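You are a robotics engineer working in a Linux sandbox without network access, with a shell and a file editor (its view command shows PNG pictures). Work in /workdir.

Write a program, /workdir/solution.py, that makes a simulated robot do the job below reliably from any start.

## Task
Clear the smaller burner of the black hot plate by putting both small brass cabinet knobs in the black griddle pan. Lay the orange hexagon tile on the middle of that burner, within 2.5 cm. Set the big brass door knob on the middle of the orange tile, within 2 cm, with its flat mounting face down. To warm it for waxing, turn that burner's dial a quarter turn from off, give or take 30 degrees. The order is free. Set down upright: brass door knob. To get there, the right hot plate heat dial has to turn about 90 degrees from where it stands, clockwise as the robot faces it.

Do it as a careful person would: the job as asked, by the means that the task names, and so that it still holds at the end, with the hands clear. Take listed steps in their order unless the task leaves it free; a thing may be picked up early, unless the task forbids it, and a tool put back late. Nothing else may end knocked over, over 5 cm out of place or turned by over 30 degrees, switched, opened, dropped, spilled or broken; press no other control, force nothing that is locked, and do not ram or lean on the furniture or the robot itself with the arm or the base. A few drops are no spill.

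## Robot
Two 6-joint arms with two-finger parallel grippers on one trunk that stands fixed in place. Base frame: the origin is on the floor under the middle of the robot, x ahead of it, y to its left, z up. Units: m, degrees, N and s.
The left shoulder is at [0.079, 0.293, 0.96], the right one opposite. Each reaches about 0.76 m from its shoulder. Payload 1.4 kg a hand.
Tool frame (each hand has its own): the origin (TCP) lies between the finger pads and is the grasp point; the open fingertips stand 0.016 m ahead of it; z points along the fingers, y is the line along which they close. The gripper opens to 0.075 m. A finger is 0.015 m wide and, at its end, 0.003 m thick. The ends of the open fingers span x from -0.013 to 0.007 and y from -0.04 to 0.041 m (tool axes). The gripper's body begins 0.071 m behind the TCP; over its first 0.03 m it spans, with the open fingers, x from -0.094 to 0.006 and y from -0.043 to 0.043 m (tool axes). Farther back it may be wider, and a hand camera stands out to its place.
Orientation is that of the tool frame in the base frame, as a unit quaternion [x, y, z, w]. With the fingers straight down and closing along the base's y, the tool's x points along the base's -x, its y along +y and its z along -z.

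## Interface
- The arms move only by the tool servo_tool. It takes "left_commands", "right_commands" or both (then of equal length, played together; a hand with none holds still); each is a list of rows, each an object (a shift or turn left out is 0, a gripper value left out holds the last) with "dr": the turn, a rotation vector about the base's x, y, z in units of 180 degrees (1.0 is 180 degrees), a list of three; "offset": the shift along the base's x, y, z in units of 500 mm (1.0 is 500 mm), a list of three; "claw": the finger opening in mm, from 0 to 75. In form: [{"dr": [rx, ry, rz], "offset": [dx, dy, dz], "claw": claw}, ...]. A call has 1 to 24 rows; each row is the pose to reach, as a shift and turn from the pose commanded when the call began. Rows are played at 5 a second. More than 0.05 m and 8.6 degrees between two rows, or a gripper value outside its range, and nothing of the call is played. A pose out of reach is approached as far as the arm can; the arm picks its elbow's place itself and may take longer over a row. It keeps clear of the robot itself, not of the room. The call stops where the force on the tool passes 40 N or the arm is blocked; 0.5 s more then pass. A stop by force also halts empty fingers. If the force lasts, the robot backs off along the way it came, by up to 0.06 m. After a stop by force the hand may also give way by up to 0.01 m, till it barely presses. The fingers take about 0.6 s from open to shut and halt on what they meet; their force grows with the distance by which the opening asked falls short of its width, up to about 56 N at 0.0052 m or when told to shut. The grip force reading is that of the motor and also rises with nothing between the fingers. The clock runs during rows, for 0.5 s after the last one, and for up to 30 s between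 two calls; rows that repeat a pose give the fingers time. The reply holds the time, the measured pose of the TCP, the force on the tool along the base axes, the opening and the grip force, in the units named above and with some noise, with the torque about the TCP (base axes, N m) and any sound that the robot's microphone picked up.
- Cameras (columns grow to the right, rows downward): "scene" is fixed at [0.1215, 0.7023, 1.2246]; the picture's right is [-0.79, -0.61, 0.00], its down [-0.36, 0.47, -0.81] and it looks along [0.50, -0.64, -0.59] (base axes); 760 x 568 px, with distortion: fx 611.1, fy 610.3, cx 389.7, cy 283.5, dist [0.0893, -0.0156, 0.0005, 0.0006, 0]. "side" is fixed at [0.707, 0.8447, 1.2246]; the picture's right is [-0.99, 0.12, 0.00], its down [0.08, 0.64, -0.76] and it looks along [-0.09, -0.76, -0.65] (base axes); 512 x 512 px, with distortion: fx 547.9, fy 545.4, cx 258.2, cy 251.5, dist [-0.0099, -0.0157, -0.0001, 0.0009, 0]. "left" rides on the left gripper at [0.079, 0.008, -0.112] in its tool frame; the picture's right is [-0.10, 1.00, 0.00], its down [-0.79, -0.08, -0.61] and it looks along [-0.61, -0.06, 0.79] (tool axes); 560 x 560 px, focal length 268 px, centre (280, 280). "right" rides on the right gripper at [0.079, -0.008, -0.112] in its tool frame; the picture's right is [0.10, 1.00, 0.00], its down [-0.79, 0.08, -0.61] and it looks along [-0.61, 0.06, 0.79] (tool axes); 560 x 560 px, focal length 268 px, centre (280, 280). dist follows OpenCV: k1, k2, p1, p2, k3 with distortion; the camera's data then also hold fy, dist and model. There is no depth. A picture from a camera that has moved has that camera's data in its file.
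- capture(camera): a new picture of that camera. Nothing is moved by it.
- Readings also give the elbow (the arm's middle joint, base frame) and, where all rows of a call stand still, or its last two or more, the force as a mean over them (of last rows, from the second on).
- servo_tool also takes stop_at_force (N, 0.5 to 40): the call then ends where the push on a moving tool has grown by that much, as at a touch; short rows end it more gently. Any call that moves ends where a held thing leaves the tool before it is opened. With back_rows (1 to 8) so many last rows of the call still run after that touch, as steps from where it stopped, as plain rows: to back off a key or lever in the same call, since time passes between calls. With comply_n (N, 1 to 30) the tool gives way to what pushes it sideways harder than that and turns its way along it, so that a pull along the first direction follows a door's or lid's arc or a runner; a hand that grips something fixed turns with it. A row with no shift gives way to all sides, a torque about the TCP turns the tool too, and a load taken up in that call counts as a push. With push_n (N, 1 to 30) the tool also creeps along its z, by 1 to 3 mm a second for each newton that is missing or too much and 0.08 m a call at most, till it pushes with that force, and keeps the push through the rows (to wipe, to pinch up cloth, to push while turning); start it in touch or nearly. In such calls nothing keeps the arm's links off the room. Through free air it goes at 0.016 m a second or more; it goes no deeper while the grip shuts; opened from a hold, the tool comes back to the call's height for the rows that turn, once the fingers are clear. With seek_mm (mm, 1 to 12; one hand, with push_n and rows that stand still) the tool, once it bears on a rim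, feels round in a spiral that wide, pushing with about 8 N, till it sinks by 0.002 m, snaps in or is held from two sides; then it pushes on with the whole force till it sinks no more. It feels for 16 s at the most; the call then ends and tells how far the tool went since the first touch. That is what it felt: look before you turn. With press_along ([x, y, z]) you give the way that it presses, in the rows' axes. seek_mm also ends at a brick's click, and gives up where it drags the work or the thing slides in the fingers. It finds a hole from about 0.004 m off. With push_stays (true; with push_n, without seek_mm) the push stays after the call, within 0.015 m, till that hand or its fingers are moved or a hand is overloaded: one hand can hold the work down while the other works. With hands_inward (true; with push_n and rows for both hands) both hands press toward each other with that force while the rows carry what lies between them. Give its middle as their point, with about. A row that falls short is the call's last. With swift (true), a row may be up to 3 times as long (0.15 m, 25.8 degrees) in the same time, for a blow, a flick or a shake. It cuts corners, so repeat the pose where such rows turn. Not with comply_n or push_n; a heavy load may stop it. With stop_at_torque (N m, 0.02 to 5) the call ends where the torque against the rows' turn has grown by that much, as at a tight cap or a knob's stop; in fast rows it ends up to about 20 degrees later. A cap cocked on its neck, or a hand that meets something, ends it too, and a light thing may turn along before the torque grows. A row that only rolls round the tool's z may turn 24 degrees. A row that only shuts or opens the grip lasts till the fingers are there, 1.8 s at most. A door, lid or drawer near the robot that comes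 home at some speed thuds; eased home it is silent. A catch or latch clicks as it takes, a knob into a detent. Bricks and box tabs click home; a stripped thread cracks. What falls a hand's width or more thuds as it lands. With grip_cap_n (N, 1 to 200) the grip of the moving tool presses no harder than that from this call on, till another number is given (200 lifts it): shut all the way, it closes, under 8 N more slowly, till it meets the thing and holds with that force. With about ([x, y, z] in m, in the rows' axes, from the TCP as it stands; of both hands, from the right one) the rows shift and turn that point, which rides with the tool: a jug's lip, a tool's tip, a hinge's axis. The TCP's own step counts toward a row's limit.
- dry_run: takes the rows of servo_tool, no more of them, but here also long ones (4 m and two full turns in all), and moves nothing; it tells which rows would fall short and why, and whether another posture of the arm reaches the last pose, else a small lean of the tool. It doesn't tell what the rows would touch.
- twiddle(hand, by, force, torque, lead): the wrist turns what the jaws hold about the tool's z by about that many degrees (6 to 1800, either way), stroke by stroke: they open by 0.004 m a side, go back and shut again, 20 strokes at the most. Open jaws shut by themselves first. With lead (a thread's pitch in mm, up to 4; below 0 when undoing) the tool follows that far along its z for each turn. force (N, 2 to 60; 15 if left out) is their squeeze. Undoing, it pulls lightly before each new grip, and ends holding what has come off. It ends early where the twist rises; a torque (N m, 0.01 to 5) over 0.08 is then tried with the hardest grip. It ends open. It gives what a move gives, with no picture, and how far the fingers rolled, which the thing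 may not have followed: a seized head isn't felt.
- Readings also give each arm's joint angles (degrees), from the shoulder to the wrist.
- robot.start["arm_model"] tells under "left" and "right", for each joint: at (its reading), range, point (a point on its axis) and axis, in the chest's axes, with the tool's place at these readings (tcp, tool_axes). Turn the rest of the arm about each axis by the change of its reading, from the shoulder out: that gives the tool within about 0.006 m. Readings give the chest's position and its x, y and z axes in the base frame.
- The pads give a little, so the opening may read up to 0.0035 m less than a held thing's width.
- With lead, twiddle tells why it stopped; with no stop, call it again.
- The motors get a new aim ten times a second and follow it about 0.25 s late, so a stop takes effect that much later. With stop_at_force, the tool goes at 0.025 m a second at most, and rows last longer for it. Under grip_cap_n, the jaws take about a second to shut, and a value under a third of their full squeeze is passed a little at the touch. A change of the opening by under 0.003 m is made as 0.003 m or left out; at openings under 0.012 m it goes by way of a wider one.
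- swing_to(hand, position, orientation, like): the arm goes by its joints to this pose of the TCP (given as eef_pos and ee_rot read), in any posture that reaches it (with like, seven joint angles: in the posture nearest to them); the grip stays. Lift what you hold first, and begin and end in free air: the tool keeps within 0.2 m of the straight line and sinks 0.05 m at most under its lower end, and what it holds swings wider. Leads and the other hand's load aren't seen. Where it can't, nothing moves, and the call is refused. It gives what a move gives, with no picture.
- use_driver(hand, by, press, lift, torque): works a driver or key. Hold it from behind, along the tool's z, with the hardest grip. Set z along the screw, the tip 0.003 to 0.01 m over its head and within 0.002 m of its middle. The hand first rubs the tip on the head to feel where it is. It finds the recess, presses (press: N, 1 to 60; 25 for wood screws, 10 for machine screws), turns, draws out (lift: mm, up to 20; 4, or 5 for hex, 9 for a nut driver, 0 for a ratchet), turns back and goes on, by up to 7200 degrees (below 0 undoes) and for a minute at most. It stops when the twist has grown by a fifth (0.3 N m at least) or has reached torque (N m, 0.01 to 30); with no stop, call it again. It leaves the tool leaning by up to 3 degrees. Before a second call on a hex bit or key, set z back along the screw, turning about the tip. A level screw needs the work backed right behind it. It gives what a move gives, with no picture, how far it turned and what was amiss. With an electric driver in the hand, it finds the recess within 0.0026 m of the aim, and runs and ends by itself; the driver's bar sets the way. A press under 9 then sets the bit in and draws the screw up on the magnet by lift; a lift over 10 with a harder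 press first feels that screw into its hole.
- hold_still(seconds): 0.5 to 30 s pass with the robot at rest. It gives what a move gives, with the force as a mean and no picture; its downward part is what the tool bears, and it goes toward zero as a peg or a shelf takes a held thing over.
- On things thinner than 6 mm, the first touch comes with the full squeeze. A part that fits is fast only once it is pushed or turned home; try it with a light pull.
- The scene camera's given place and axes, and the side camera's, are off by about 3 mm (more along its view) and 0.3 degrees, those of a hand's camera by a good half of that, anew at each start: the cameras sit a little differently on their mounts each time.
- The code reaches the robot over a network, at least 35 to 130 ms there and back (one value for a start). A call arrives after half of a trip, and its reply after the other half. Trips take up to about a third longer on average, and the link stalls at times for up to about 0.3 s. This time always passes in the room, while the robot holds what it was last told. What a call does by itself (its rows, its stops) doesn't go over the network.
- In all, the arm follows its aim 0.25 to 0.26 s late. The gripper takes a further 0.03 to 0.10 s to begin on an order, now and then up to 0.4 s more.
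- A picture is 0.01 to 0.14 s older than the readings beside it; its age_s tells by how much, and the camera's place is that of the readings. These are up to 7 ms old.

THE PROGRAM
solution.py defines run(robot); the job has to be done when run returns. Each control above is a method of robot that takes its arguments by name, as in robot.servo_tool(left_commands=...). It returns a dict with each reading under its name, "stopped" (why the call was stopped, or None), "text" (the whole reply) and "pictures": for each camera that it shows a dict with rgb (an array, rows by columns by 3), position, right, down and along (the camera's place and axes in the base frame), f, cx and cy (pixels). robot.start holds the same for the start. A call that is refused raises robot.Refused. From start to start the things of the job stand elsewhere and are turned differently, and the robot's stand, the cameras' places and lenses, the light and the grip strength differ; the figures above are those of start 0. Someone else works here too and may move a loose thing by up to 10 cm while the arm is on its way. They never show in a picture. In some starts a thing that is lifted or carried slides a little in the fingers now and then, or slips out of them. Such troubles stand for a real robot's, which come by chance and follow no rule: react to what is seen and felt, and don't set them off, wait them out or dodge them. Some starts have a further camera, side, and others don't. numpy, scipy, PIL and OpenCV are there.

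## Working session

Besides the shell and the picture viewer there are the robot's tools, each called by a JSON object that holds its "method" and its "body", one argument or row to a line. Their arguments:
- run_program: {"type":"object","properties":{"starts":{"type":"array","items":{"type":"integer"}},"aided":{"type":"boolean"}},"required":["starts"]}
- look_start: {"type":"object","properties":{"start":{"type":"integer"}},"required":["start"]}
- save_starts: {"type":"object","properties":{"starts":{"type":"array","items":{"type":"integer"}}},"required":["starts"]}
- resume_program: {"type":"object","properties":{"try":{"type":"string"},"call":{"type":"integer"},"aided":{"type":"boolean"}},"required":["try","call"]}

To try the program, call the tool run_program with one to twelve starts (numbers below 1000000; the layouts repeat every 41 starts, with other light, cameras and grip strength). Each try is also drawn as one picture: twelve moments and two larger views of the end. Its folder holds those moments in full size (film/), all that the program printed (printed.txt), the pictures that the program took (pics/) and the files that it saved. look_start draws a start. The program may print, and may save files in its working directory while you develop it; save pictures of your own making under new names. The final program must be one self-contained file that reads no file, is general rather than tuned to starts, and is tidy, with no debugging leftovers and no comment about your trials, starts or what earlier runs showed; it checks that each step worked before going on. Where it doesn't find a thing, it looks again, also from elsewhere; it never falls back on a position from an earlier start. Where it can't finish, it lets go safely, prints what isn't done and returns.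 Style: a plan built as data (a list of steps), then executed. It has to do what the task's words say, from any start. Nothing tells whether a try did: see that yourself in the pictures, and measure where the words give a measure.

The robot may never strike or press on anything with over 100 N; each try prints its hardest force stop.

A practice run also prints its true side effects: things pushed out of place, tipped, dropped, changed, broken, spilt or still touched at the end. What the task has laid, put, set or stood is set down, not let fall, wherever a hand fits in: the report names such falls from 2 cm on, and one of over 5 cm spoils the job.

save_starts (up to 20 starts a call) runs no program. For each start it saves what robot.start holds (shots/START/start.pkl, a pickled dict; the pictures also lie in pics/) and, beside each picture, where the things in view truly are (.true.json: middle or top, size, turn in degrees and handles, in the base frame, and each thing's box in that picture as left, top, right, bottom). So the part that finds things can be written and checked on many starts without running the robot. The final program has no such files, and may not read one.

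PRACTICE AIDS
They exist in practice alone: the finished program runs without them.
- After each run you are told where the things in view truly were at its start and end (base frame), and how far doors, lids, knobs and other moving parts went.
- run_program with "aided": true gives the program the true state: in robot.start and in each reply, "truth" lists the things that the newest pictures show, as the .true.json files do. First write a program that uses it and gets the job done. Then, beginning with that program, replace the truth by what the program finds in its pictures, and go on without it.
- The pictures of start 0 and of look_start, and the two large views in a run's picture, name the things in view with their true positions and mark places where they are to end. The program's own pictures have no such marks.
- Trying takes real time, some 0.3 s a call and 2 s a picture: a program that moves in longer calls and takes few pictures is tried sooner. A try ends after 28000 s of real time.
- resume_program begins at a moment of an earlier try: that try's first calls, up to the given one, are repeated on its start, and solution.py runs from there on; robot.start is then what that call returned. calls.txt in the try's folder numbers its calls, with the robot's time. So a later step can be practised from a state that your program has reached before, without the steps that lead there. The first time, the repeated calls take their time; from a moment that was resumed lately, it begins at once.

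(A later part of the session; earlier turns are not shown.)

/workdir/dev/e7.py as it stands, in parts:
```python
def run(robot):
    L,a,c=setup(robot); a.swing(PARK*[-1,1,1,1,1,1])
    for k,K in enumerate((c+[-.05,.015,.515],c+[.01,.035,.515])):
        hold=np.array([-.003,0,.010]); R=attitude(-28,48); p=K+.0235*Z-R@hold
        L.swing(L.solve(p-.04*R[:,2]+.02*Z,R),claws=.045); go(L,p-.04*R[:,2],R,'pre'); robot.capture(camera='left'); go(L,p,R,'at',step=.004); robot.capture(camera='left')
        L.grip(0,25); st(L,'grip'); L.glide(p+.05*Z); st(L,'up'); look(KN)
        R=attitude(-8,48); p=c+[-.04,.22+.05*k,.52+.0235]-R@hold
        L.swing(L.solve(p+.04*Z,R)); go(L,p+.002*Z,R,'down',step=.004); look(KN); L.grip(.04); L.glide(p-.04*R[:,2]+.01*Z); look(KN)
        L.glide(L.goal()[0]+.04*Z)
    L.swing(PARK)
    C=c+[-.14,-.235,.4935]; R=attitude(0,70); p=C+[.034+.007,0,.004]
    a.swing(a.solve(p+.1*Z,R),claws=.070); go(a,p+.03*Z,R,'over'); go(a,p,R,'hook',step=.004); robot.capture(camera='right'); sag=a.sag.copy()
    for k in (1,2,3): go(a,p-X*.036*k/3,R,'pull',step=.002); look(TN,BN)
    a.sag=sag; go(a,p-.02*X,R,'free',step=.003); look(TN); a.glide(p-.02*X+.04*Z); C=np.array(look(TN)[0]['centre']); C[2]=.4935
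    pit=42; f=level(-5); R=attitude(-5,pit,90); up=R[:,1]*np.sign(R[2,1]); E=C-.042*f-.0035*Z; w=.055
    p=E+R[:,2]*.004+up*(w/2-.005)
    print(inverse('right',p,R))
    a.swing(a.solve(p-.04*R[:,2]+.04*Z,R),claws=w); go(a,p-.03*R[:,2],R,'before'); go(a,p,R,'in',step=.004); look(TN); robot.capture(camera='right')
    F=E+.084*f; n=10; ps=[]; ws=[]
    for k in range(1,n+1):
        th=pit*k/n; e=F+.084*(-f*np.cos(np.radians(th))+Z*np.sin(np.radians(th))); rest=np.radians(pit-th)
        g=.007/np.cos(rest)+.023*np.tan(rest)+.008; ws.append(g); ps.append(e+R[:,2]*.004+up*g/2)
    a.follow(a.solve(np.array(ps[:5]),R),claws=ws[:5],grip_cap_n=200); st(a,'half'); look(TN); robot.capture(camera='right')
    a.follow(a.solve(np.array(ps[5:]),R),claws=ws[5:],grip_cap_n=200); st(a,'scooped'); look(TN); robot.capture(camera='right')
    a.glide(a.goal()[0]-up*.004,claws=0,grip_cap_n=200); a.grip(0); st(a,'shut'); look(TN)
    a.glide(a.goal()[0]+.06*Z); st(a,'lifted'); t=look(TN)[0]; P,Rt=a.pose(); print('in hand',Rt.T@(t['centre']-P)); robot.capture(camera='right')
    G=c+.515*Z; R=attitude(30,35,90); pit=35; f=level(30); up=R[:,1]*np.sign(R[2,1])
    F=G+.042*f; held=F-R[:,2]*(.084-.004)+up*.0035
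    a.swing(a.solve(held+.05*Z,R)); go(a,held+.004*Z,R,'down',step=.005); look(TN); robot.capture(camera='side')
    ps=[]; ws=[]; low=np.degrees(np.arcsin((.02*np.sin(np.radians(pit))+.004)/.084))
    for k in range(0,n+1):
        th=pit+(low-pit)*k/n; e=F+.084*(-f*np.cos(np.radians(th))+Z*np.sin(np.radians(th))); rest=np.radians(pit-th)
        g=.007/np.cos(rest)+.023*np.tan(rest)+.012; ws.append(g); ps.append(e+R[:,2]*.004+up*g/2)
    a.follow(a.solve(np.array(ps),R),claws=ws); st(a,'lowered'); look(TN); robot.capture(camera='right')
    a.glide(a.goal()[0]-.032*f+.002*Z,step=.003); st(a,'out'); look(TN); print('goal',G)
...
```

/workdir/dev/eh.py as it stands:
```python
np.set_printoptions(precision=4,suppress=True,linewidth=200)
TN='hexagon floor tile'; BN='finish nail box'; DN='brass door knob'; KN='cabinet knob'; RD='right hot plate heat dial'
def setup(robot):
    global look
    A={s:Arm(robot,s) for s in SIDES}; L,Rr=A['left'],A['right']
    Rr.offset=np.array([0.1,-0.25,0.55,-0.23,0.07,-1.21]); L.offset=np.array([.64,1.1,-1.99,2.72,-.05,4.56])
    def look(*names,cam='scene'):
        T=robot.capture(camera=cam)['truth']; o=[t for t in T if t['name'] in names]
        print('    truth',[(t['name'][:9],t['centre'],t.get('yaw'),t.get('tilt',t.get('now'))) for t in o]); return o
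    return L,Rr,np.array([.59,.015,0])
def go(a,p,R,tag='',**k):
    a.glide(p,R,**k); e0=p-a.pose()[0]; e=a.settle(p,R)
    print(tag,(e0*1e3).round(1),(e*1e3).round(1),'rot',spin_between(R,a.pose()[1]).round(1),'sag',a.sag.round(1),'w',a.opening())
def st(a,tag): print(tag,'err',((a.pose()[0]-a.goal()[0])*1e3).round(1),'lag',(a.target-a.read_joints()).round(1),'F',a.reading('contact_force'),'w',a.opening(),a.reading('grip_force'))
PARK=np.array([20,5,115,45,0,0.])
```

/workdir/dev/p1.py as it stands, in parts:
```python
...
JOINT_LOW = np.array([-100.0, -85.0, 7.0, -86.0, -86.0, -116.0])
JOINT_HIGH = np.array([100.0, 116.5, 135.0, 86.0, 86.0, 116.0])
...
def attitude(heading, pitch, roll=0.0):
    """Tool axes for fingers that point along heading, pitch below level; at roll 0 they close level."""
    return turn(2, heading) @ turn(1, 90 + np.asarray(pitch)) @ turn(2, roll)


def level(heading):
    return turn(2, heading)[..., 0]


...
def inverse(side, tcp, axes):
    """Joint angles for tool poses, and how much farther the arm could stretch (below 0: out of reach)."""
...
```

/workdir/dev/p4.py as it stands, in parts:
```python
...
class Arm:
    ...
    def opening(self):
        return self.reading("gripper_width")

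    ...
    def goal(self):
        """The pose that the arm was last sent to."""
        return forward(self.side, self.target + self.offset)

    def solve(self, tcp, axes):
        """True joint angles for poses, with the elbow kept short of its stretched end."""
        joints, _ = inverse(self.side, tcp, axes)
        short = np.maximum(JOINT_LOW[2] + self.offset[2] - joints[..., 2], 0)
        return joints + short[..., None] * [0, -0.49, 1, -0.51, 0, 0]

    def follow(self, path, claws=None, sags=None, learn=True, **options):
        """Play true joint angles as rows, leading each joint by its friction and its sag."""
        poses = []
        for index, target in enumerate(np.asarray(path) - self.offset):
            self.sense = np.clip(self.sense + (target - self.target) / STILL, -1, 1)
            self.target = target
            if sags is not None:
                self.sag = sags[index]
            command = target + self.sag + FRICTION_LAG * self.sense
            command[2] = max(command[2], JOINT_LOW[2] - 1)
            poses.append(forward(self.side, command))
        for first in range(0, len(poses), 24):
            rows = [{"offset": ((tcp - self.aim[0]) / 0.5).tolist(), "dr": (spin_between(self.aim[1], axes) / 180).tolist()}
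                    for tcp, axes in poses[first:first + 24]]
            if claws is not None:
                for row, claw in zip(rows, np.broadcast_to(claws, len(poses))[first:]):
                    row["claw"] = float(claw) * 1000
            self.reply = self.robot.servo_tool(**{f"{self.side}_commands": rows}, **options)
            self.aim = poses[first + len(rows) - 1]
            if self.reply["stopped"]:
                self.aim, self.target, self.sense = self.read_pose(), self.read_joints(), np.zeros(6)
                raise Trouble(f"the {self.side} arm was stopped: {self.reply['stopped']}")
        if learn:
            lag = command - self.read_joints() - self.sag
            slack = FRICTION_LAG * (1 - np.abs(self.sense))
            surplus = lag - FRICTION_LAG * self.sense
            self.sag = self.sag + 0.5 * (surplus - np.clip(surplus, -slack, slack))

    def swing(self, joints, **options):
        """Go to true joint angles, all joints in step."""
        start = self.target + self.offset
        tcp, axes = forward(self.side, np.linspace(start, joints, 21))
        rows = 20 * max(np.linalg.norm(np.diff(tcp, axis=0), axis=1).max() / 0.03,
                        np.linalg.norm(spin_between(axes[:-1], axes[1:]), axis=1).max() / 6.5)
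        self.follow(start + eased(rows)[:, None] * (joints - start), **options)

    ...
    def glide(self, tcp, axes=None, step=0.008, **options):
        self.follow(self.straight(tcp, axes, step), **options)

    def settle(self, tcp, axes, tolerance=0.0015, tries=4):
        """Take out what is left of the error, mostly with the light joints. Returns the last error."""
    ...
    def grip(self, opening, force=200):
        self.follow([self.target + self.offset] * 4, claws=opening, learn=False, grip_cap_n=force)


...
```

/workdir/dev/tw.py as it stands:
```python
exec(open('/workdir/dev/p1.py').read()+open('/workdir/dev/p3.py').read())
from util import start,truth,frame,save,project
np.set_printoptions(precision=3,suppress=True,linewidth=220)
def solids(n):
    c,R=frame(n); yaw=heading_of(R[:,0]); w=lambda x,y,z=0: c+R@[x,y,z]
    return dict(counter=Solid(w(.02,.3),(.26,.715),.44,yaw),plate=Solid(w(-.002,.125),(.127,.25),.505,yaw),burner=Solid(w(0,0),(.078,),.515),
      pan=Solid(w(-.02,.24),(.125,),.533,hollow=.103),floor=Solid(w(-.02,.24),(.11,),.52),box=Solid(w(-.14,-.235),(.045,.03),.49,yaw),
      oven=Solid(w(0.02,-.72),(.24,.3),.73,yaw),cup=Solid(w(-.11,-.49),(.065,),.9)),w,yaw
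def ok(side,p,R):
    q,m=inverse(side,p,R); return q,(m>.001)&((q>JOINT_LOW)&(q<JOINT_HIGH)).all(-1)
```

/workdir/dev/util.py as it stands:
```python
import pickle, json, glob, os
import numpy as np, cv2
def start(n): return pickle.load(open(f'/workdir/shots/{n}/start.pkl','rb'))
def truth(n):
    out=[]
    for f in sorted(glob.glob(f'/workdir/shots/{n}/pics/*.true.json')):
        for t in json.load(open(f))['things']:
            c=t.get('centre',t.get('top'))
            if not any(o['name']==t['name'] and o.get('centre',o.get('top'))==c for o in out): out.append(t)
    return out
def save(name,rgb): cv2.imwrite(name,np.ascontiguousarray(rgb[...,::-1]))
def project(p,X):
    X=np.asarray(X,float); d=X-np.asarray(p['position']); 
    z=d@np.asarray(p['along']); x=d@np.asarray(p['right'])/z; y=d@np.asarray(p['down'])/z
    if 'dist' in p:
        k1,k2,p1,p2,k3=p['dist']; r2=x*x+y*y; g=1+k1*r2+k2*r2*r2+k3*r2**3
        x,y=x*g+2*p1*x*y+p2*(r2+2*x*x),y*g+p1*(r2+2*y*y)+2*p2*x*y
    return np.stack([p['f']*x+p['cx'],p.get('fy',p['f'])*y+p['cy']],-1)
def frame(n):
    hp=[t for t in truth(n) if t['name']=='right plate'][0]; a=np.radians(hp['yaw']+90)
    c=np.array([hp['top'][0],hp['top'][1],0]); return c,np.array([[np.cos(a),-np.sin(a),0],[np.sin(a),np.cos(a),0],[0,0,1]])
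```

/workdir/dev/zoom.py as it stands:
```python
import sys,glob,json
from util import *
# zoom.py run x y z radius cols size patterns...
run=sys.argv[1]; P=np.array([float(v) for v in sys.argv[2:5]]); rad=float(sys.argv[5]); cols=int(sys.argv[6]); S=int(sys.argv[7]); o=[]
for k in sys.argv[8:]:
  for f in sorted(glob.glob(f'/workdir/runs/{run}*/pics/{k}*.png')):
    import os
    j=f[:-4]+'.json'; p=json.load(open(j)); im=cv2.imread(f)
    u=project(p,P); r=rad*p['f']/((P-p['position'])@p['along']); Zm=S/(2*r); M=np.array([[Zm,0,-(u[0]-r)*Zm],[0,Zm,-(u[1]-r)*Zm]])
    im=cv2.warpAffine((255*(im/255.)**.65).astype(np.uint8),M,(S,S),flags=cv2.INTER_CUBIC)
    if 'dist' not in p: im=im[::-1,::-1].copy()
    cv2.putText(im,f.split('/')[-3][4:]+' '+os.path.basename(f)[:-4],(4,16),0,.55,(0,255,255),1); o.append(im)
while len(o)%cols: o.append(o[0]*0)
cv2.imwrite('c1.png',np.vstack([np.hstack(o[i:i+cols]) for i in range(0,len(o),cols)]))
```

```bash
cd /workdir; head -c 6500 $(ls -d runs/* | tail -1)/printed.txt
```

```text
pre [-1.1 -0.  -0.9] [-1.1 -0.  -0.9] rot [ 0.1 -0.1  0.2] sag [-0.1  0.2 -0.2 -0.3  0.2  0.1] w 0.0448
at [-0.5  1.3 -0.2] [-0.5  1.3 -0.2] rot [ 0.  -0.5  0.1] sag [-0.   0.2 -0.2 -0.   0.4  0.1] w 0.0448
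grip err [-1.9 -1.  -1.5] lag [ 0.2 -0.2  0.1 -0.3 -0.  -0.4] F [0.1, 1.1, 3.1] w 0.0 34.2
up err [-0.6 -0.  -0.4] lag [ 0.  -0.1 -0.2  0.2 -0.1 -0.4] F [5.2, -2.1, -5.3] w 0.0 34.4
    truth [('cabinet k', [0.606, 0.01, 0.527], 175.0, 0), ('cabinet k', [0.6, 0.05, 0.527], 180.0, 0)]
down [-1.3 -0.3 -0.2] [-1.3 -0.3 -0.2] rot [-0.2  0.2  0.1] sag [-0.   0.  -0.3 -0.1  0.2  0. ] w 0.0
    truth [('cabinet k', [0.606, 0.01, 0.527], 175.0, 0), ('cabinet k', [0.6, 0.05, 0.527], 180.0, 0)]
    truth [('cabinet k', [0.606, 0.01, 0.527], 175.0, 0), ('cabinet k', [0.6, 0.05, 0.527], 180.0, 0)]
pre [-1.7  2.5 -2.1] [-0.7  0.8 -0.3] rot [ 0.2  0.1 -0.1] sag [ 0.1 -0.  -0.3  0.5 -0.   0.2] w 0.0448
at [ 0.1  0.1 -1.5] [ 0.1  0.1 -1.5] rot [ 0.1  0.1 -0.2] sag [ 0.1  0.2 -0.5  0.5 -0.1  0.1] w 0.0448
grip err [ 0.5  0.3 -0.1] lag [-0.  -0.1  0.4 -0.5 -0.1 -0.2] F [-7.0, 3.5, 7.4] w 0.0274 22.7
up err [-5.9  2.8 -8.7] lag [-0.  -0.9  0.1 -0.5 -0.1 -0.3] F [2.5, -1.9, -4.0] w 0.0274 22.4
    truth [('cabinet k', [0.606, 0.01, 0.527], 175.0, 0), ('cabinet k', [0.591, 0.053, 0.567], 179.0, 1)]
down [-1.9 -2.2 -1.5] [1.8 0.5 1. ] rot [-0.1  0.3 -0.2] sag [-0.  -0.3 -0.1 -0.2 -0.  -0.2] w 0.0274
    truth [('cabinet k', [0.606, 0.01, 0.527], 175.0, 0), ('cabinet k', [0.548, 0.279, 0.537], -161.0, 1)]
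    truth [('cabinet k', [0.606, 0.01, 0.527], 175.0, 0), ('cabinet k', [0.548, 0.278, 0.532], -161.0, 0)]
over [0.8 0.2 0.8] [0.8 0.2 0.8] rot [-0.   0.4  0. ] sag [-0.1  0.1  0.  -0.1 -0.   0. ] w 0.0699
hook [ 0.7 -1.2  2.1] [0.1 0.9 0.8] rot [-0.2  0.5 -0.3] sag [-0.2 -0.2  0.3 -0.3 -0.  -0.1] w 0.0699
pull [-0.5  0.1 -0.7] [-0.5  0.1 -0.7] rot [-0.  -0.1  0. ] sag [-0.1 -0.2  0.2 -0.2 -0.1 -0.1] w 0.0699
    truth [('hexagon f', [0.449, -0.22, 0.493], -179.0, 0), ('finish na', [0.45, -0.22, 0.465], 180.0, 0)]
pull [-5.2  0.4 -2.1] [ 0.3  0.2 -0.2] rot [-0.1 -0.5  0. ] sag [-0.1 -0.  -0.   1.1 -0.3 -0. ] w 0.0699
    truth [('hexagon f', [0.438, -0.221, 0.493], -179.0, 0), ('finish na', [0.45, -0.22, 0.465], 180.0, 0)]
pull [-1.1 -0.5 -1.4] [-0.3 -0.3 -0.8] rot [ 0.1 -0.3 -0.2] sag [-0.1  0.1 -0.2  1.3 -0.3 -0.1] w 0.0699
    truth [('hexagon f', [0.427, -0.22, 0.493], -180.0, 0), ('finish na', [0.45, -0.22, 0.465], 180.0, 0)]
free [ 1.   0.4 -0.8] [ 1.   0.4 -0.8] rot [-0.   0.  -0.2] sag [-0.2 -0.1  0.1 -0.1 -0.  -0.1] w 0.0699
    truth [('hexagon f', [0.426, -0.22, 0.493], -180.0, 0)]
    truth [('hexagon f', [0.426, -0.22, 0.493], -180.0, 0)]
(array([ 12.8361, 104.528 , 100.987 , -85.8686,  13.1571, 102.1503]), np.float64(0.18768515597292418))
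before [  3.2  -3.8 -29.2] [ -8.6  -1.7 -14.6] rot [-2.8  9.4  0.8] sag [-0.7  9.7 -5.9 -7.5  0.6  8.9] w 0.0551
in [11.6  1.2 -9.3] [-5.3 -1.6 -8.4] rot [ 1.  -1.8  0.3] sag [ -0.7  10.  -10.4  -1.4   1.5   8.8] w 0.0547
    truth [('hexagon f', [0.401, -0.19, 0.471], 138.0, 48)]
half err [ 4.8 -1.2 -6.8] lag [ 0.   0.2  1.7 -2.9 -0.7  0.6] F [-0.8, -0.6, -3.7] w 0.0239 0.1
    truth [('hexagon f', [0.404, -0.192, 0.472], 136.0, 50)]
scooped err [ 5.2 -0.7 -7.6] lag [ 0.1  0.1  2.1 -3.4 -0.4  0.2] F [-2.1, -0.2, -5.4] w 0.0148 0.0
    truth [('hexagon f', [0.404, -0.192, 0.472], 136.0, 50)]
shut err [-1.5  0.1 -4.8] lag [-0.1 -0.3  0.6 -1.2 -0.1 -0. ] F [0.7, 0.8, -0.4] w 0.0 45.1
    truth [('hexagon f', [0.404, -0.192, 0.472], 136.0, 50)]
lifted err [13.2  2.7 -0.2] lag [-0.   1.4  2.2 -3.6 -0.1 -0. ] F [-1.4, -0.9, -4.6] w 0.0 45.8
    truth [('hexagon f', [0.404, -0.192, 0.472], 136.0, 50)]
in hand [ 0.0223 -0.1144  0.073 ]
down [6.1 3.7 9.4] [-0.7 -0.2 -1.2] rot [ 0.7 -1.4  0.1] sag [-0.8  8.9 -6.1 -6.  -0.2 10.5] w 0.0
    truth [('hexagon f', [0.404, -0.192, 0.472], 136.0, 50)]
Traceback (most recent call last):
  File "solution.py", line 327, in run
    a.follow(a.solve(np.array(ps),R),claws=ws); st(a,'lowered'); look(TN); robot.capture(camera='right')
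    ~~~~~~~~^^^^^^^^^^^^^^^^^^^^^^^^^^^^^^^^^^
  File "solution.py", line 227, in follow
    raise Trouble(f"the {self.side} arm was stopped: {self.reply['stopped']}")
<run_path>.Trouble: the right arm was stopped: stopped in row 11 (right hand): the force on the tool passed its limit at 40 N (the readings are from after the stop); the commanded pose is now the measured one
```

```bash
cd /workdir/dev; python3 - <<'E'
s=open('p4.py').read()
s=s.replace("""            command[2] = max(command[2], JOINT_LOW[2] - 1)
""","""            command[2] = max(command[2], JOINT_LOW[2] - 1)
            command = np.clip(command, JOINT_LOW - 1.4, JOINT_HIGH + 1.4)
""")
open('p4.py','w').write(s)
s=open('e7.py').read()
s=s.replace("""    for k,K in enumerate((c+[-.05,.015,.515],c+[.01,.035,.515])):
""","""    for k,K in enumerate((c+[-.05,.015,.515],c+[.01,.035,.515],c+[.016,-.005,.515])):
""").replace(".22+.05*k,.52+.0235",".15+.05*k,.5195+.0235")
s=s.replace("pit=42; f=level(-5); R=attitude(-5,pit,90)","pit=42; f=level(-18); R=attitude(-18,pit,-90)")
s=s.replace("print(inverse('right',p,R))\n    a.swing(a.solve(p-.04*R[:,2]+.04*Z,R),claws=w); go(a,p-.03*R[:,2],R,'before')","print(inverse('right',p,R),inverse('right',p-.03*f,R),inverse('right',p-.03*f+.05*Z,R))\n    a.swing(a.solve(p+.08*Z-.03*f,R),claws=w); go(a,p-.03*f,R,'before')")
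s=s.replace("R=attitude(30,35,90)","R=attitude(30,35,-90)")
open('e7.py','w').write(s)
E
cat > t4.py <<'E'
from tw import *
c=np.array([.59,.015,0])
for az in (-30,-18,0,30):
  for roll in (90,-90):
    pit=42; f=level(az); R=attitude(az,pit,roll); up=R[:,1]*np.sign(R[2,1]); E=np.array([.426,-.22,.49])-.042*f; w=.055; p=E+R[:,2]*.004+up*(w/2-.005)
    print(az,roll,inverse('right',np.array([p,p-.03*f,p-.03*f+.08*Z]),R)[0][:,[1,3,5]].ravel(),inverse('right',c+[-.02,-.01,.565],attitude(30,35,roll)))
E
python3 t4.py
```

```text
-30 90 [ 98.606 -61.017 137.122  98.602 -58.342 144.5    81.16  -58.302 144.5  ] (array([ 25.647,  97.311,  55.085, -41.078,  -3.565,  87.5  ]), np.float64(0.058468876673636594))
-30 -90 [ 95.45  -35.353 -33.134  94.944 -32.116 -26.63   77.511 -30.919 -26.63 ] (array([ 36.619,  97.512,  54.384, -40.476,   5.418, -86.192]), np.float64(0.057019454726581875))
-18 90 [102.275 -77.224 118.924 103.763 -79.455 123.674  87.119 -81.327 123.674] (array([ 25.647,  97.311,  55.085, -41.078,  -3.565,  87.5  ]), np.float64(0.058468876673636594))
-18 -90 [ 97.155 -54.597 -48.411  97.108 -54.413 -43.06   79.583 -53.878 -43.06 ] (array([ 36.619,  97.512,  54.384, -40.476,   5.418, -86.192]), np.float64(0.057019454726581875))
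0 90 [104.74  -86.88   96.293 107.867 -93.335  97.285  92.043 -96.77   97.285] (array([ 25.647,  97.311,  55.085, -41.078,  -3.565,  87.5  ]), np.float64(0.058468876673636594))
0 -90 [101.352 -76.034 -69.201 103.077 -80.446 -66.236  86.223 -82.014 -66.236] (array([ 36.619,  97.512,  54.384, -40.476,   5.418, -86.192]), np.float64(0.057019454726581875))
30 90 [100.069 -70.717  63.254 101.208 -73.89   59.535  84.061 -74.769  59.535] (array([ 25.647,  97.311,  55.085, -41.078,  -3.565,  87.5  ]), np.float64(0.058468876673636594))
30 -90 [ 104.5    -85.755 -102.559  107.368  -91.5   -104.575   91.45   -94.752 -104.575] (array([ 36.619,  97.512,  54.384, -40.476,   5.418, -86.192]), np.float64(0.057019454726581875))
```

```bash
cd /workdir/dev; sed -i 's/f=level(-18); R=attitude(-18,pit,-90)/f=level(0); R=attitude(0,pit,-90)/' e7.py; cat p1.py p3.py p4.py eh.py e7.py > ../solution.py
```

```text
(no output)
```

{"method": "run_program", "body": {
  "starts": [10],
  "aided": true
}}

```text
start 10: the program crashed; ended at 45 s after 28 calls; force stops 0; side effects: cabinet knob was let fall 4 cm into its place; picture: runs/013_start10/film.png
truly, at the start (base frame, m): cabinet knob middle [0.54, 0.03, 0.527], turned 180.0 degrees; griddle pan middle [0.636, 0.217, 0.537], turned -30.0 degrees; cabinet knob middle [0.6, 0.05, 0.527], turned 180.0 degrees; hexagon floor tile middle [0.45, -0.22, 0.493], turned 180.0 degrees; right plate top [0.59, 0.015, 0.515], turned -90.0 degrees; brass door knob middle [0.579, -0.286, 0.472], turned 13.0 degrees; right hot plate heat dial middle [0.449, 0.015, 0.479], turned to 210.0 degrees (shut 210.0, open 0.0); soda cup middle [0.48, -0.475, 0.815], turned 180.0 degrees; finish nail box middle [0.45, -0.22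, 0.465], turned 180.0 degrees; left hot plate heat dial middle [0.449, 0.265, 0.479], turned to 210.0 degrees (shut 210.0, open 0.0); hot plate middle [0.585, 0.14, 0.477], turned -90.0 degrees
truly, at the end (base frame, m): cabinet knob middle [0.55, 0.161, 0.532], turned -160.0 degrees; griddle pan middle [0.636, 0.217, 0.537], turned -30.0 degrees; cabinet knob middle [0.586, 0.039, 0.527], turned -178.0 degrees; hexagon floor tile middle [0.45, -0.22, 0.493], turned 180.0 degrees; right plate top [0.59, 0.015, 0.515], turned -90.0 degrees; brass door knob middle [0.579, -0.286, 0.472], turned 13.0 degrees; right hot plate heat dial middle [0.449, 0.015, 0.479], turned to 210.0 degrees (shut 210.0, open 0.0); hot plate middle [0.585, 0.14, 0.477], turned -90.0 degrees; soda cup middle [0.48, -0.475, 0.815], turned 180.0 degrees; finish nail box middle [0.45, -0.22, 0.465], turned 180.0 degrees; microwave door middle [0.398, -0.614, 0.591], turned to 0.0 degrees (shut 0.0, open 100.0); hot plate cord middle [0.914, 0.039, 0.367]; takeout box middle [0.65, -0.51, 0.77], turned -90.0 degrees; takeout box middle [0.52, -0.69, 0.76], turned -90.0 degrees
truly, parts that move: right hot plate heat dial turns from 210 (shut) to 0 (open) degrees: 210 at the start, 210 to 210 on the way, 210 at the end; left hot plate heat dial turns from 210 (shut) to 0 (open) degrees: 210 at the start, 210 to 210 on the way, 210 at the end; microwave door turns from 0 (shut) to 100 (open) degrees: 0 at the start, 0 to 0 on the way, 0 at the end
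pre [-0.4 -0.7 -0.6] [-0.4 -0.7 -0.6] rot [0.3 0.3 0.2] sag [ 0.   0.2 -0.2 -0.2  0.3 -0. ] w 0.0448
at [-0.6  0.3 -0.4] [-0.6  0.3 -0.4] rot [ 0.2 -0.5  0. ] sag [ 0.   0.3 -0.3  0.1  0.4 -0.1] w 0.0448
grip err [-1.3 -0.6 -1.8] lag [ 0.1 -0.3  0.1  0.  -0.  -0.1] F [-3.1, 2.6, 3.7] w 0.0281 18.1
up err [-2.9  1.5 -3.5] lag [ 0.  -0.3 -0.4  0.3 -0.1 -0.1] F [3.3, -1.9, -5.7] w 0.0277 22.5
    truth [('cabinet k', [0.536, 0.032, 0.574], 180.0, 0), ('cabinet k', [0.6, 0.05, 0.527], 180.0, 0)]
down [ 0.1 -0.6  1.6] [0.3 0.2 0.7] rot [-0.   0.  -0.1] sag [-0.1 -0.1 -0.3 -0.3 -0.2  0. ] w 0.0277
    truth [('cabinet k', [0.55, 0.161, 0.536], -160.0, 0), ('cabinet k', [0.6, 0.05, 0.527], 180.0, 0)]
    truth [('cabinet k', [0.55, 0.161, 0.532], -160.0, 0), ('cabinet k', [0.6, 0.05, 0.527], 180.0, 0)]
pre [-0.8  1.6 -1.8] [ 0.  -0.1  0.7] rot [ 0.   0.1 -0. ] sag [ 0.1 -0.  -0.4  0.5  0.1  0.2] w 0.0445
at [-0.3  0.8 -1.9] [ 0.6  0.2 -0. ] rot [ 0.1 -0.1 -0.2] sag [ 0.1  0.2 -0.6  0.5  0.   0.1] w 0.0445
grip err [-0.1  0.2 -1.2] lag [-0.1 -0.3  0.4 -0.4 -0.1 -0.1] F [-0.6, 1.0, 3.2] w 0.0274 22.2
Traceback (most recent call last):
  File "solution.py", line 300, in run
    L.grip(0,25); st(L,'grip'); L.glide(p+.05*Z); st(L,'up'); look(KN)
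                                ~~~~~~~^^^^^^^^^
  File "solution.py", line 251, in glide
    self.follow(self.straight(tcp, axes, step), **options)
    ~~~~~~~~~~~^^^^^^^^^^^^^^^^^^^^^^^^^^^^^^^^^^^^^^^^^^^
  File "solution.py", line 228, in follow
    raise Trouble(f"the {self.side} arm was stopped: {self.reply['stopped']}")
<run_path>.Trouble: the left arm was stopped: stopped in row 9 (left hand): the held thing left the tool; the commanded pose is now the measured one
```

```bash
cd /workdir; sed -n '/^free/,/^goal/p' $(ls -d runs/* | tail -1)/printed.txt; sed -n '/^goal/,$p' $(ls -d runs/* | tail -1)/printed.txt | head -22
```

```text
(no output)
```

```bash
cd /workdir/dev; python3 - <<'E'
import glob,cv2,numpy as np
fs=sorted(glob.glob('/workdir/runs/013*/pics/0[0-9][1-9]_left.png')+glob.glob('/workdir/runs/013*/pics/0[1-9]0_left.png')); print(fs)
o=[cv2.resize((255*(cv2.imread(f)[::-1,::-1][220:400,180:400]/255.)**.65).astype(np.uint8),None,fx=2.7,fy=2.7,interpolation=cv2.INTER_CUBIC) for f in fs[:4]]
im=cv2.imread(glob.glob('/workdir/runs/009*/pics/012_right.png')[0])[::-1,::-1]; o.append(cv2.resize((255*(im[245:345,320:442]/255.)**.65).astype(np.uint8),o[0].shape[1::-1],interpolation=cv2.INTER_CUBIC))
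o.append(cv2.resize((255*(im[170:260,20:130]/255.)**.65).astype(np.uint8),o[0].shape[1::-1],interpolation=cv2.INTER_CUBIC))
cv2.imwrite('c1.png',np.vstack([np.hstack(o[:3]),np.hstack(o[3:6])]))
E
```

```text
['/workdir/runs/013_start10/pics/005_left.png', '/workdir/runs/013_start10/pics/007_left.png', '/workdir/runs/013_start10/pics/027_left.png', '/workdir/runs/013_start10/pics/031_left.png']
```

View /workdir/dev/c1.png

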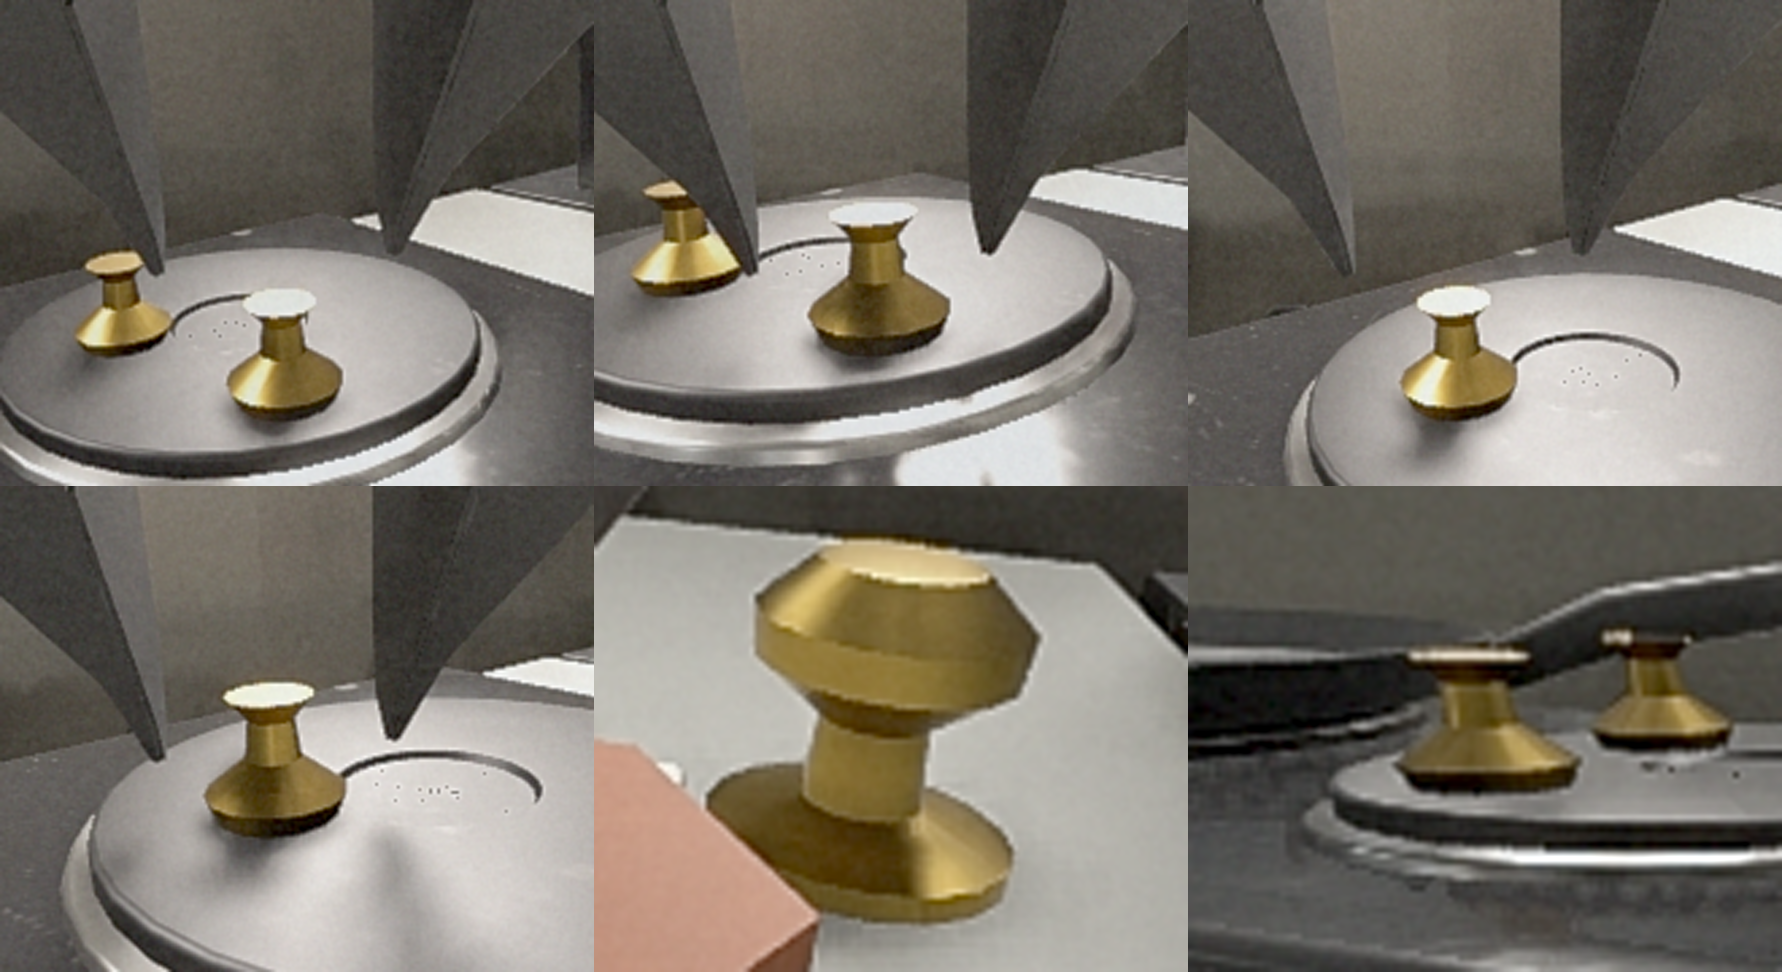

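```bash
cd /workdir/dev; python3 - <<'E'
s=open('e7.py').read()
i=s.index("    for k,K in enumerate"); j=s.index("    L.swing(PARK)")
s=s[:i]+"""    for k in range(6):
        Ks=sorted([t['centre'] for t in look(KN) if t['centre'][1]<.13])
        if not Ks: break
        K=np.array(Ks[0])-.0125*Z; hold=np.array([-.003,0,.006]); R=attitude(-28,48); p=K+.017*Z-R@hold
        try:
            L.swing(L.solve(p-.04*R[:,2]+.02*Z,R),claws=.05); L.glide(p,R,step=.004); L.settle(p,R); L.grip(0); st(L,'grip'); L.glide(p+.035*Z)
            if L.opening()<.01: continue
            R=attitude(-8,48); p=c+[-.04,.17+.05*len(Ks),.5195+.017]-R@hold
            L.swing(L.solve(p+.03*Z,R)); L.glide(p,R,step=.004); L.settle(p,R); L.grip(.045); L.glide(p-.04*R[:,2]+.03*Z)
        except Trouble as e: print(e); L.glide(L.goal()[0]+[-.05,0,.05])
"""+s[j:]
open('e7.py','w').write(s)
E
cat p1.py p3.py p4.py eh.py e7.py > ../solution.py
```

```text
(no output)
```

{"method": "run_program", "body": {
  "starts": [10],
  "aided": true
}}

```text
start 10: the program ran to its end; ended at 215 s after 150 calls; force stops 0; side effects: none; picture: runs/014_start10/film.png
truly, at the start (base frame, m): cabinet knob middle [0.54, 0.03, 0.527], turned 180.0 degrees; griddle pan middle [0.636, 0.217, 0.537], turned -30.0 degrees; cabinet knob middle [0.6, 0.05, 0.527], turned 180.0 degrees; hexagon floor tile middle [0.45, -0.22, 0.493], turned 180.0 degrees; right plate top [0.59, 0.015, 0.515], turned -90.0 degrees; brass door knob middle [0.579, -0.286, 0.472], turned 13.0 degrees; right hot plate heat dial middle [0.449, 0.015, 0.479], turned to 210.0 degrees (shut 210.0, open 0.0); soda cup middle [0.48, -0.475, 0.815], turned 180.0 degrees; finish nail box middle [0.45, -0.22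, 0.465], turned 180.0 degrees; left hot plate heat dial middle [0.449, 0.265, 0.479], turned to 210.0 degrees (shut 210.0, open 0.0); hot plate middle [0.585, 0.14, 0.477], turned -90.0 degrees
truly, at the end (base frame, m): cabinet knob middle [0.55, 0.278, 0.532], turned -161.0 degrees; griddle pan middle [0.635, 0.217, 0.537], turned -30.0 degrees; cabinet knob middle [0.552, 0.227, 0.532], turned -164.0 degrees; hexagon floor tile middle [0.611, 0.012, 0.518], turned -136.0 degrees; right plate top [0.59, 0.015, 0.515], turned -90.0 degrees; brass door knob middle [0.609, 0.007, 0.554], turned 43.0 degrees; right hot plate heat dial middle [0.448, 0.015, 0.479], turned to 122.7 degrees (shut 210.0, open 0.0); hot plate middle [0.585, 0.14, 0.477], turned -90.0 degrees; finish nail box middle [0.45, -0.22, 0.465], turned 180.0 degrees; left hot plate heat dial middle [0.448, 0.265, 0.479], turned to 210.0 degrees (shut 210.0, open 0.0)
truly, parts that move: right hot plate heat dial turns from 210 (shut) to 0 (open) degrees: 210 at the start, 122.7 to 210 on the way, 122.7 at the end; left hot plate heat dial turns from 210 (shut) to 0 (open) degrees: 210 at the start, 210 to 210 on the way, 210 at the end; microwave door turns from 0 (shut) to 100 (open) degrees: 0 at the start, 0 to 0 on the way, 0 at the end
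 0.2 -0.  -0.1] sag [-0.2  0.   0.3 -0.6 -0.2 -0.2] w 0.0749
grip err [ 0.9 -0.5  0.6] lag [ 0.2  0.   0.3 -0.4  0.3 -0.1] F [-5.2, 0.6, 7.8] w 0.06 59.7
up err [-15.   -1.3 -13. ] lag [ 0.1 -1.2 -0.1 -1.4  0.1 -0.1] F [2.9, 1.0, -6.4] w 0.06 58.8
    truth [('brass doo', [0.561, -0.287, 0.497], 13.0, 3)]
up [8.5 0.5 7.6] [1.  0.2 0.9] rot [ 0.1  0.5 -0.1] sag [-0.2 -1.1  0.1 -2.1 -0.2 -0.3] w 0.06
up [1.2 0.3 1.1] [ 0.8 -0.   0.2] rot [-0.  -0.  -0.1] sag [-0.2 -1.1  0.  -2.2 -0.2 -0.3] w 0.06
    truth [('brass doo', [0.576, -0.287, 0.6], 13.0, 0)]
(array([ 29.3097, 110.3513,   0.    ,  15.901 ,  -1.0864,  -1.295 ]), np.float64(-0.0029354245592699835))
down [ 1.8  0.  -0.1] [ 0.2 -0.3  0.4] rot [ 0.7 -0.7 -0.1] sag [-0.1 -0.9  0.3 -1.5  0.   0. ] w 0.0597
    truth [('brass doo', [0.609, 0.007, 0.554], 43.0, 1)]
set err [1.5 0.4 1.2] lag [ 0.1 -0.5  1.1 -0.6  0.2  0.1] F [-4.8, -2.4, 4.2] w 0.0597 58.0
    truth [('brass doo', [0.609, 0.007, 0.554], 43.0, 1)]
open err [1.8 0.3 1.7] lag [ 0.1 -0.4  1.2 -0.6  0.2 -0. ] F [-1.1, 0.0, 1.1] w 0.0749 0.0
    truth [('hexagon f', [0.611, 0.012, 0.518], -136.0, 0), ('brass doo', [0.609, 0.007, 0.554], 43.0, 0)]
(array([ 57.264 , 104.4589,  40.7313,  -0.0881,  51.4205,  26.7737]), np.float64(0.03224988995738809)) (array([ 38.3534, 112.1423,  63.8115, -72.4877,  11.6044,  69.4746]), np.float64(0.07794376824076799))
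pre [ 1.9 -1.4  0.6] [0.6 0.  0.2] rot [ 0.  -0.  -0.2] sag [ 0.  -0.3  0.7 -0.9  0.3 -0.2] w 0.0498
at [11.1  1.2 -3. ] [3.8 3.5 2.7] rot [1.2 0.4 1.5] sag [-1.1  1.3 -4.6  0.6 -0.5 -2. ] w 0.0498
    truth [('right hot', [0.449, 0.015, 0.479], None, 210.0)]
grip err [-2.9 -1.7 -2.6] lag [-0.   0.  -0.5 -0.1  0.5 -0.1] F [-2.4, -1.3, 1.8] w 0.0331 29.4
    truth [('right hot', [0.449, 0.015, 0.479], None, 209.6)]
turned err [-3.1  0.9 -2.9] lag [-0.1 -0.3  0.3 -0.5  0.8  1. ] F [0.7, 3.4, -1.5] w 0.0327 28.6
    truth [('right hot', [0.449, 0.015, 0.479], None, 182.1)]
turned err [-3.3  2.9 -3.3] lag [-0.3 -0.4  0.6 -0.6  1.1  1.5] F [-0.3, 3.6, -0.1] w 0.0327 29.1
    truth [('right hot', [0.449, 0.015, 0.479], None, 152.4)]
turned err [-3.4  4.5 -1.6] lag [-0.2 -0.1  0.5 -0.4  1.6  2.1] F [1.7, 4.0, 0.8] w 0.0331 29.5
    truth [('right hot', [0.448, 0.015, 0.479], None, 122.7)]
    truth [('right hot', [0.448, 0.015, 0.479], None, 122.7)]
 [-5.2 -7.4 -3.8] [-0.  -1.1 -0.4] rot [-0.4  0.5  0. ] sag [-1.1  1.  -3.1  0.8 -0.2 -1.2] w 0.0498
    truth [('right hot', [0.448, 0.015, 0.479], None, 122.7)]
```

```bash
cd /workdir; f=$(ls -d runs/* | tail -1)/printed.txt; head -c -1900 $f | sed -n '/^free/,$p' | cut -c1-150
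```

```text
free [2.2 0.7 0.9] [-0.6  0.7  0.3] rot [-0.1 -0.1 -0.2] sag [-0.2 -0.1  0.6 -1.  -0.3 -0.4] w 0.0699
    truth [('hexagon f', [0.424, -0.22, 0.493], -179.0, 0)]
    truth [('hexagon f', [0.424, -0.22, 0.493], -179.0, 0)]
(array([ 29.8084, 101.4562,  97.1921, -76.3484,  21.6797, -69.026 ]), np.float64(0.17468942158124456)) (array([ 33.6272, 103.2031, 100.989 , -80.7135,
before [-3.1 -1.9 -0.6] [ 0.3  0.2 -0.6] rot [-0.  -0.6 -0.1] sag [-0.4 -0.3  0.4 -0.6 -0.6 -0.1] w 0.0551
in [-2.3 -1.9 -1.8] [ 0.9  0.7 -0.5] rot [-0.2  0.5 -0.1] sag [-0.4 -0.2  0.5 -0.6 -0.8 -0.3] w 0.0551
    truth [('hexagon f', [0.421, -0.223, 0.493], -173.0, 0)]
half err [-3.  -1.3 -0.1] lag [ 0.1  0.1 -0.7  0.   0.3  0.1] F [-0.6, -0.2, -4.2] w 0.0232 0.3
    truth [('hexagon f', [0.437, -0.225, 0.505], -170.0, 18)]
scooped err [-0.9  0.3 -0.2] lag [ 0.   0.1 -0.2  0.1  0.3 -0.3] F [-1.1, -0.1, -3.7] w 0.0163 0.7
    truth [('hexagon f', [0.452, -0.225, 0.516], -169.0, 36)]
shut err [5.5 0.2 3.7] lag [ 0.2 -0.1  0.4  1.5 -0.4  0.4] F [-0.8, -0.4, 5.3] w 0.0061 58.5
    truth [('hexagon f', [0.457, -0.227, 0.519], -166.0, 36)]
lifted err [-3.3 -2.2 -4.2] lag [ 0.1 -0.3  0.2 -1.   0.1 -0.1] F [0.9, -0.9, -4.7] w 0.0061 59.1
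    truth [('hexagon f', [0.447, -0.23, 0.568], -166.0, 41)]
in hand [ 0.0074 -0.0034  0.0534]
down [-1.9 -3.5 -4. ] [-1.7 -1.6 -3.2] rot [ 0.5 -0.4  0.2] sag [-0.2  0.   0.   0.8 -0.4 -0.1] w 0.0061
    truth [('hexagon f', [0.615, 0.018, 0.542], -137.0, 33)]
lowered err [ 0.2 -0.6 -0.6] lag [-0.1  0.2  0.2 -1.  -0.3 -0. ] F [-4.9, -2.9, 7.6] w 0.0285 0.1
    truth [('hexagon f', [0.611, 0.012, 0.518], -136.0, 0)]
out err [ 1.  -0.8 -1.7] lag [ 0.1 -0.6  0.7  0.  -0.1  0.2] F [2.5, 1.6, -4.8] w 0.0285 0.0
    truth [('hexagon f', [0.611, 0.012, 0.518], -136.0, 0)]
goal [0.59  0.015 0.515]
    truth [('hexagon f', [0.611, 0.012, 0.518], -136.0, 0)]
pre [-0.7  1.  -1. ] [-0.8 -0.2 -1. ] rot [ 0.4 -0.  -0.1] sag [-0.2  0.   0.2 -0.6 -0.3 -0.2] w 0.0749
at [-0.9  0.5 -0.6] [-0.9  0.5 -0.6] rot [ 0.2 -0.  -0.1] sag [-0.2  0.   0.3 -0.6 -0.2 -0.2] w 0.0749
grip err [ 0.9 -0.5  0.6] lag [ 0.2  0.   0.3 -0.4  0.3 -0.1] F [-5.2, 0.6, 7.8] w 0.06 59.7
up err [-15.   -1.3 -13. ] lag [ 0.1 -1.2 -0.1 -1.4  0.1 -0.1] F [2.9, 1.0, -6.4] w 0.06 58.8
    truth [('brass doo', [0.561, -0.287, 0.497], 13.0, 3)]
up [8.5 0.5 7.6] [1.  0.2 0.9] rot [ 0.1  0.5 -0.1] sag [-0.2 -1.1  0.1 -2.1 -0.2 -0.3] w 0.06
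up [1.2 0.3 1.1] [ 0.8 -0.   0.2] rot [-0.  -0.  -0.1] sag [-0.2 -1.1  0.  -2.2 -0.2 -0.3] w 0.06
    truth [('brass doo', [0.576, -0.287, 0.6], 13.0, 0)]
(array([ 29.3097, 110.3513,   0.    ,  15.9
```

```bash
cd /workdir/dev; ls ../runs/014*/pics/*png | tail -16 | xargs -n1 basename | tr '\n' ' '; python3 - <<'E'
import glob,os
fs=[os.path.basename(f)[:-4] for f in sorted(glob.glob('/workdir/runs/014*/pics/*png'))]
r=[f for f in fs if 'right' in f][-8:]; s=[f for f in fs if 'scene' in f]
os.system('python3 zoom.py 014 .449 .015 .479 .04 5 360 '+' '.join([r[0],r[1],r[2],r[5],r[6],r[7],s[0],s[-1],'000_right','000_side']))
E
```

```text
134_scene.png 139_right.png 146_right.png 147_scene.png 149_scene.png 150_right.png 152_scene.png 153_right.png 155_scene.png 156_right.png 158_scene.png 159_right.png 161_scene.png 163_right.png 167_right.png 168_scene.png 
```

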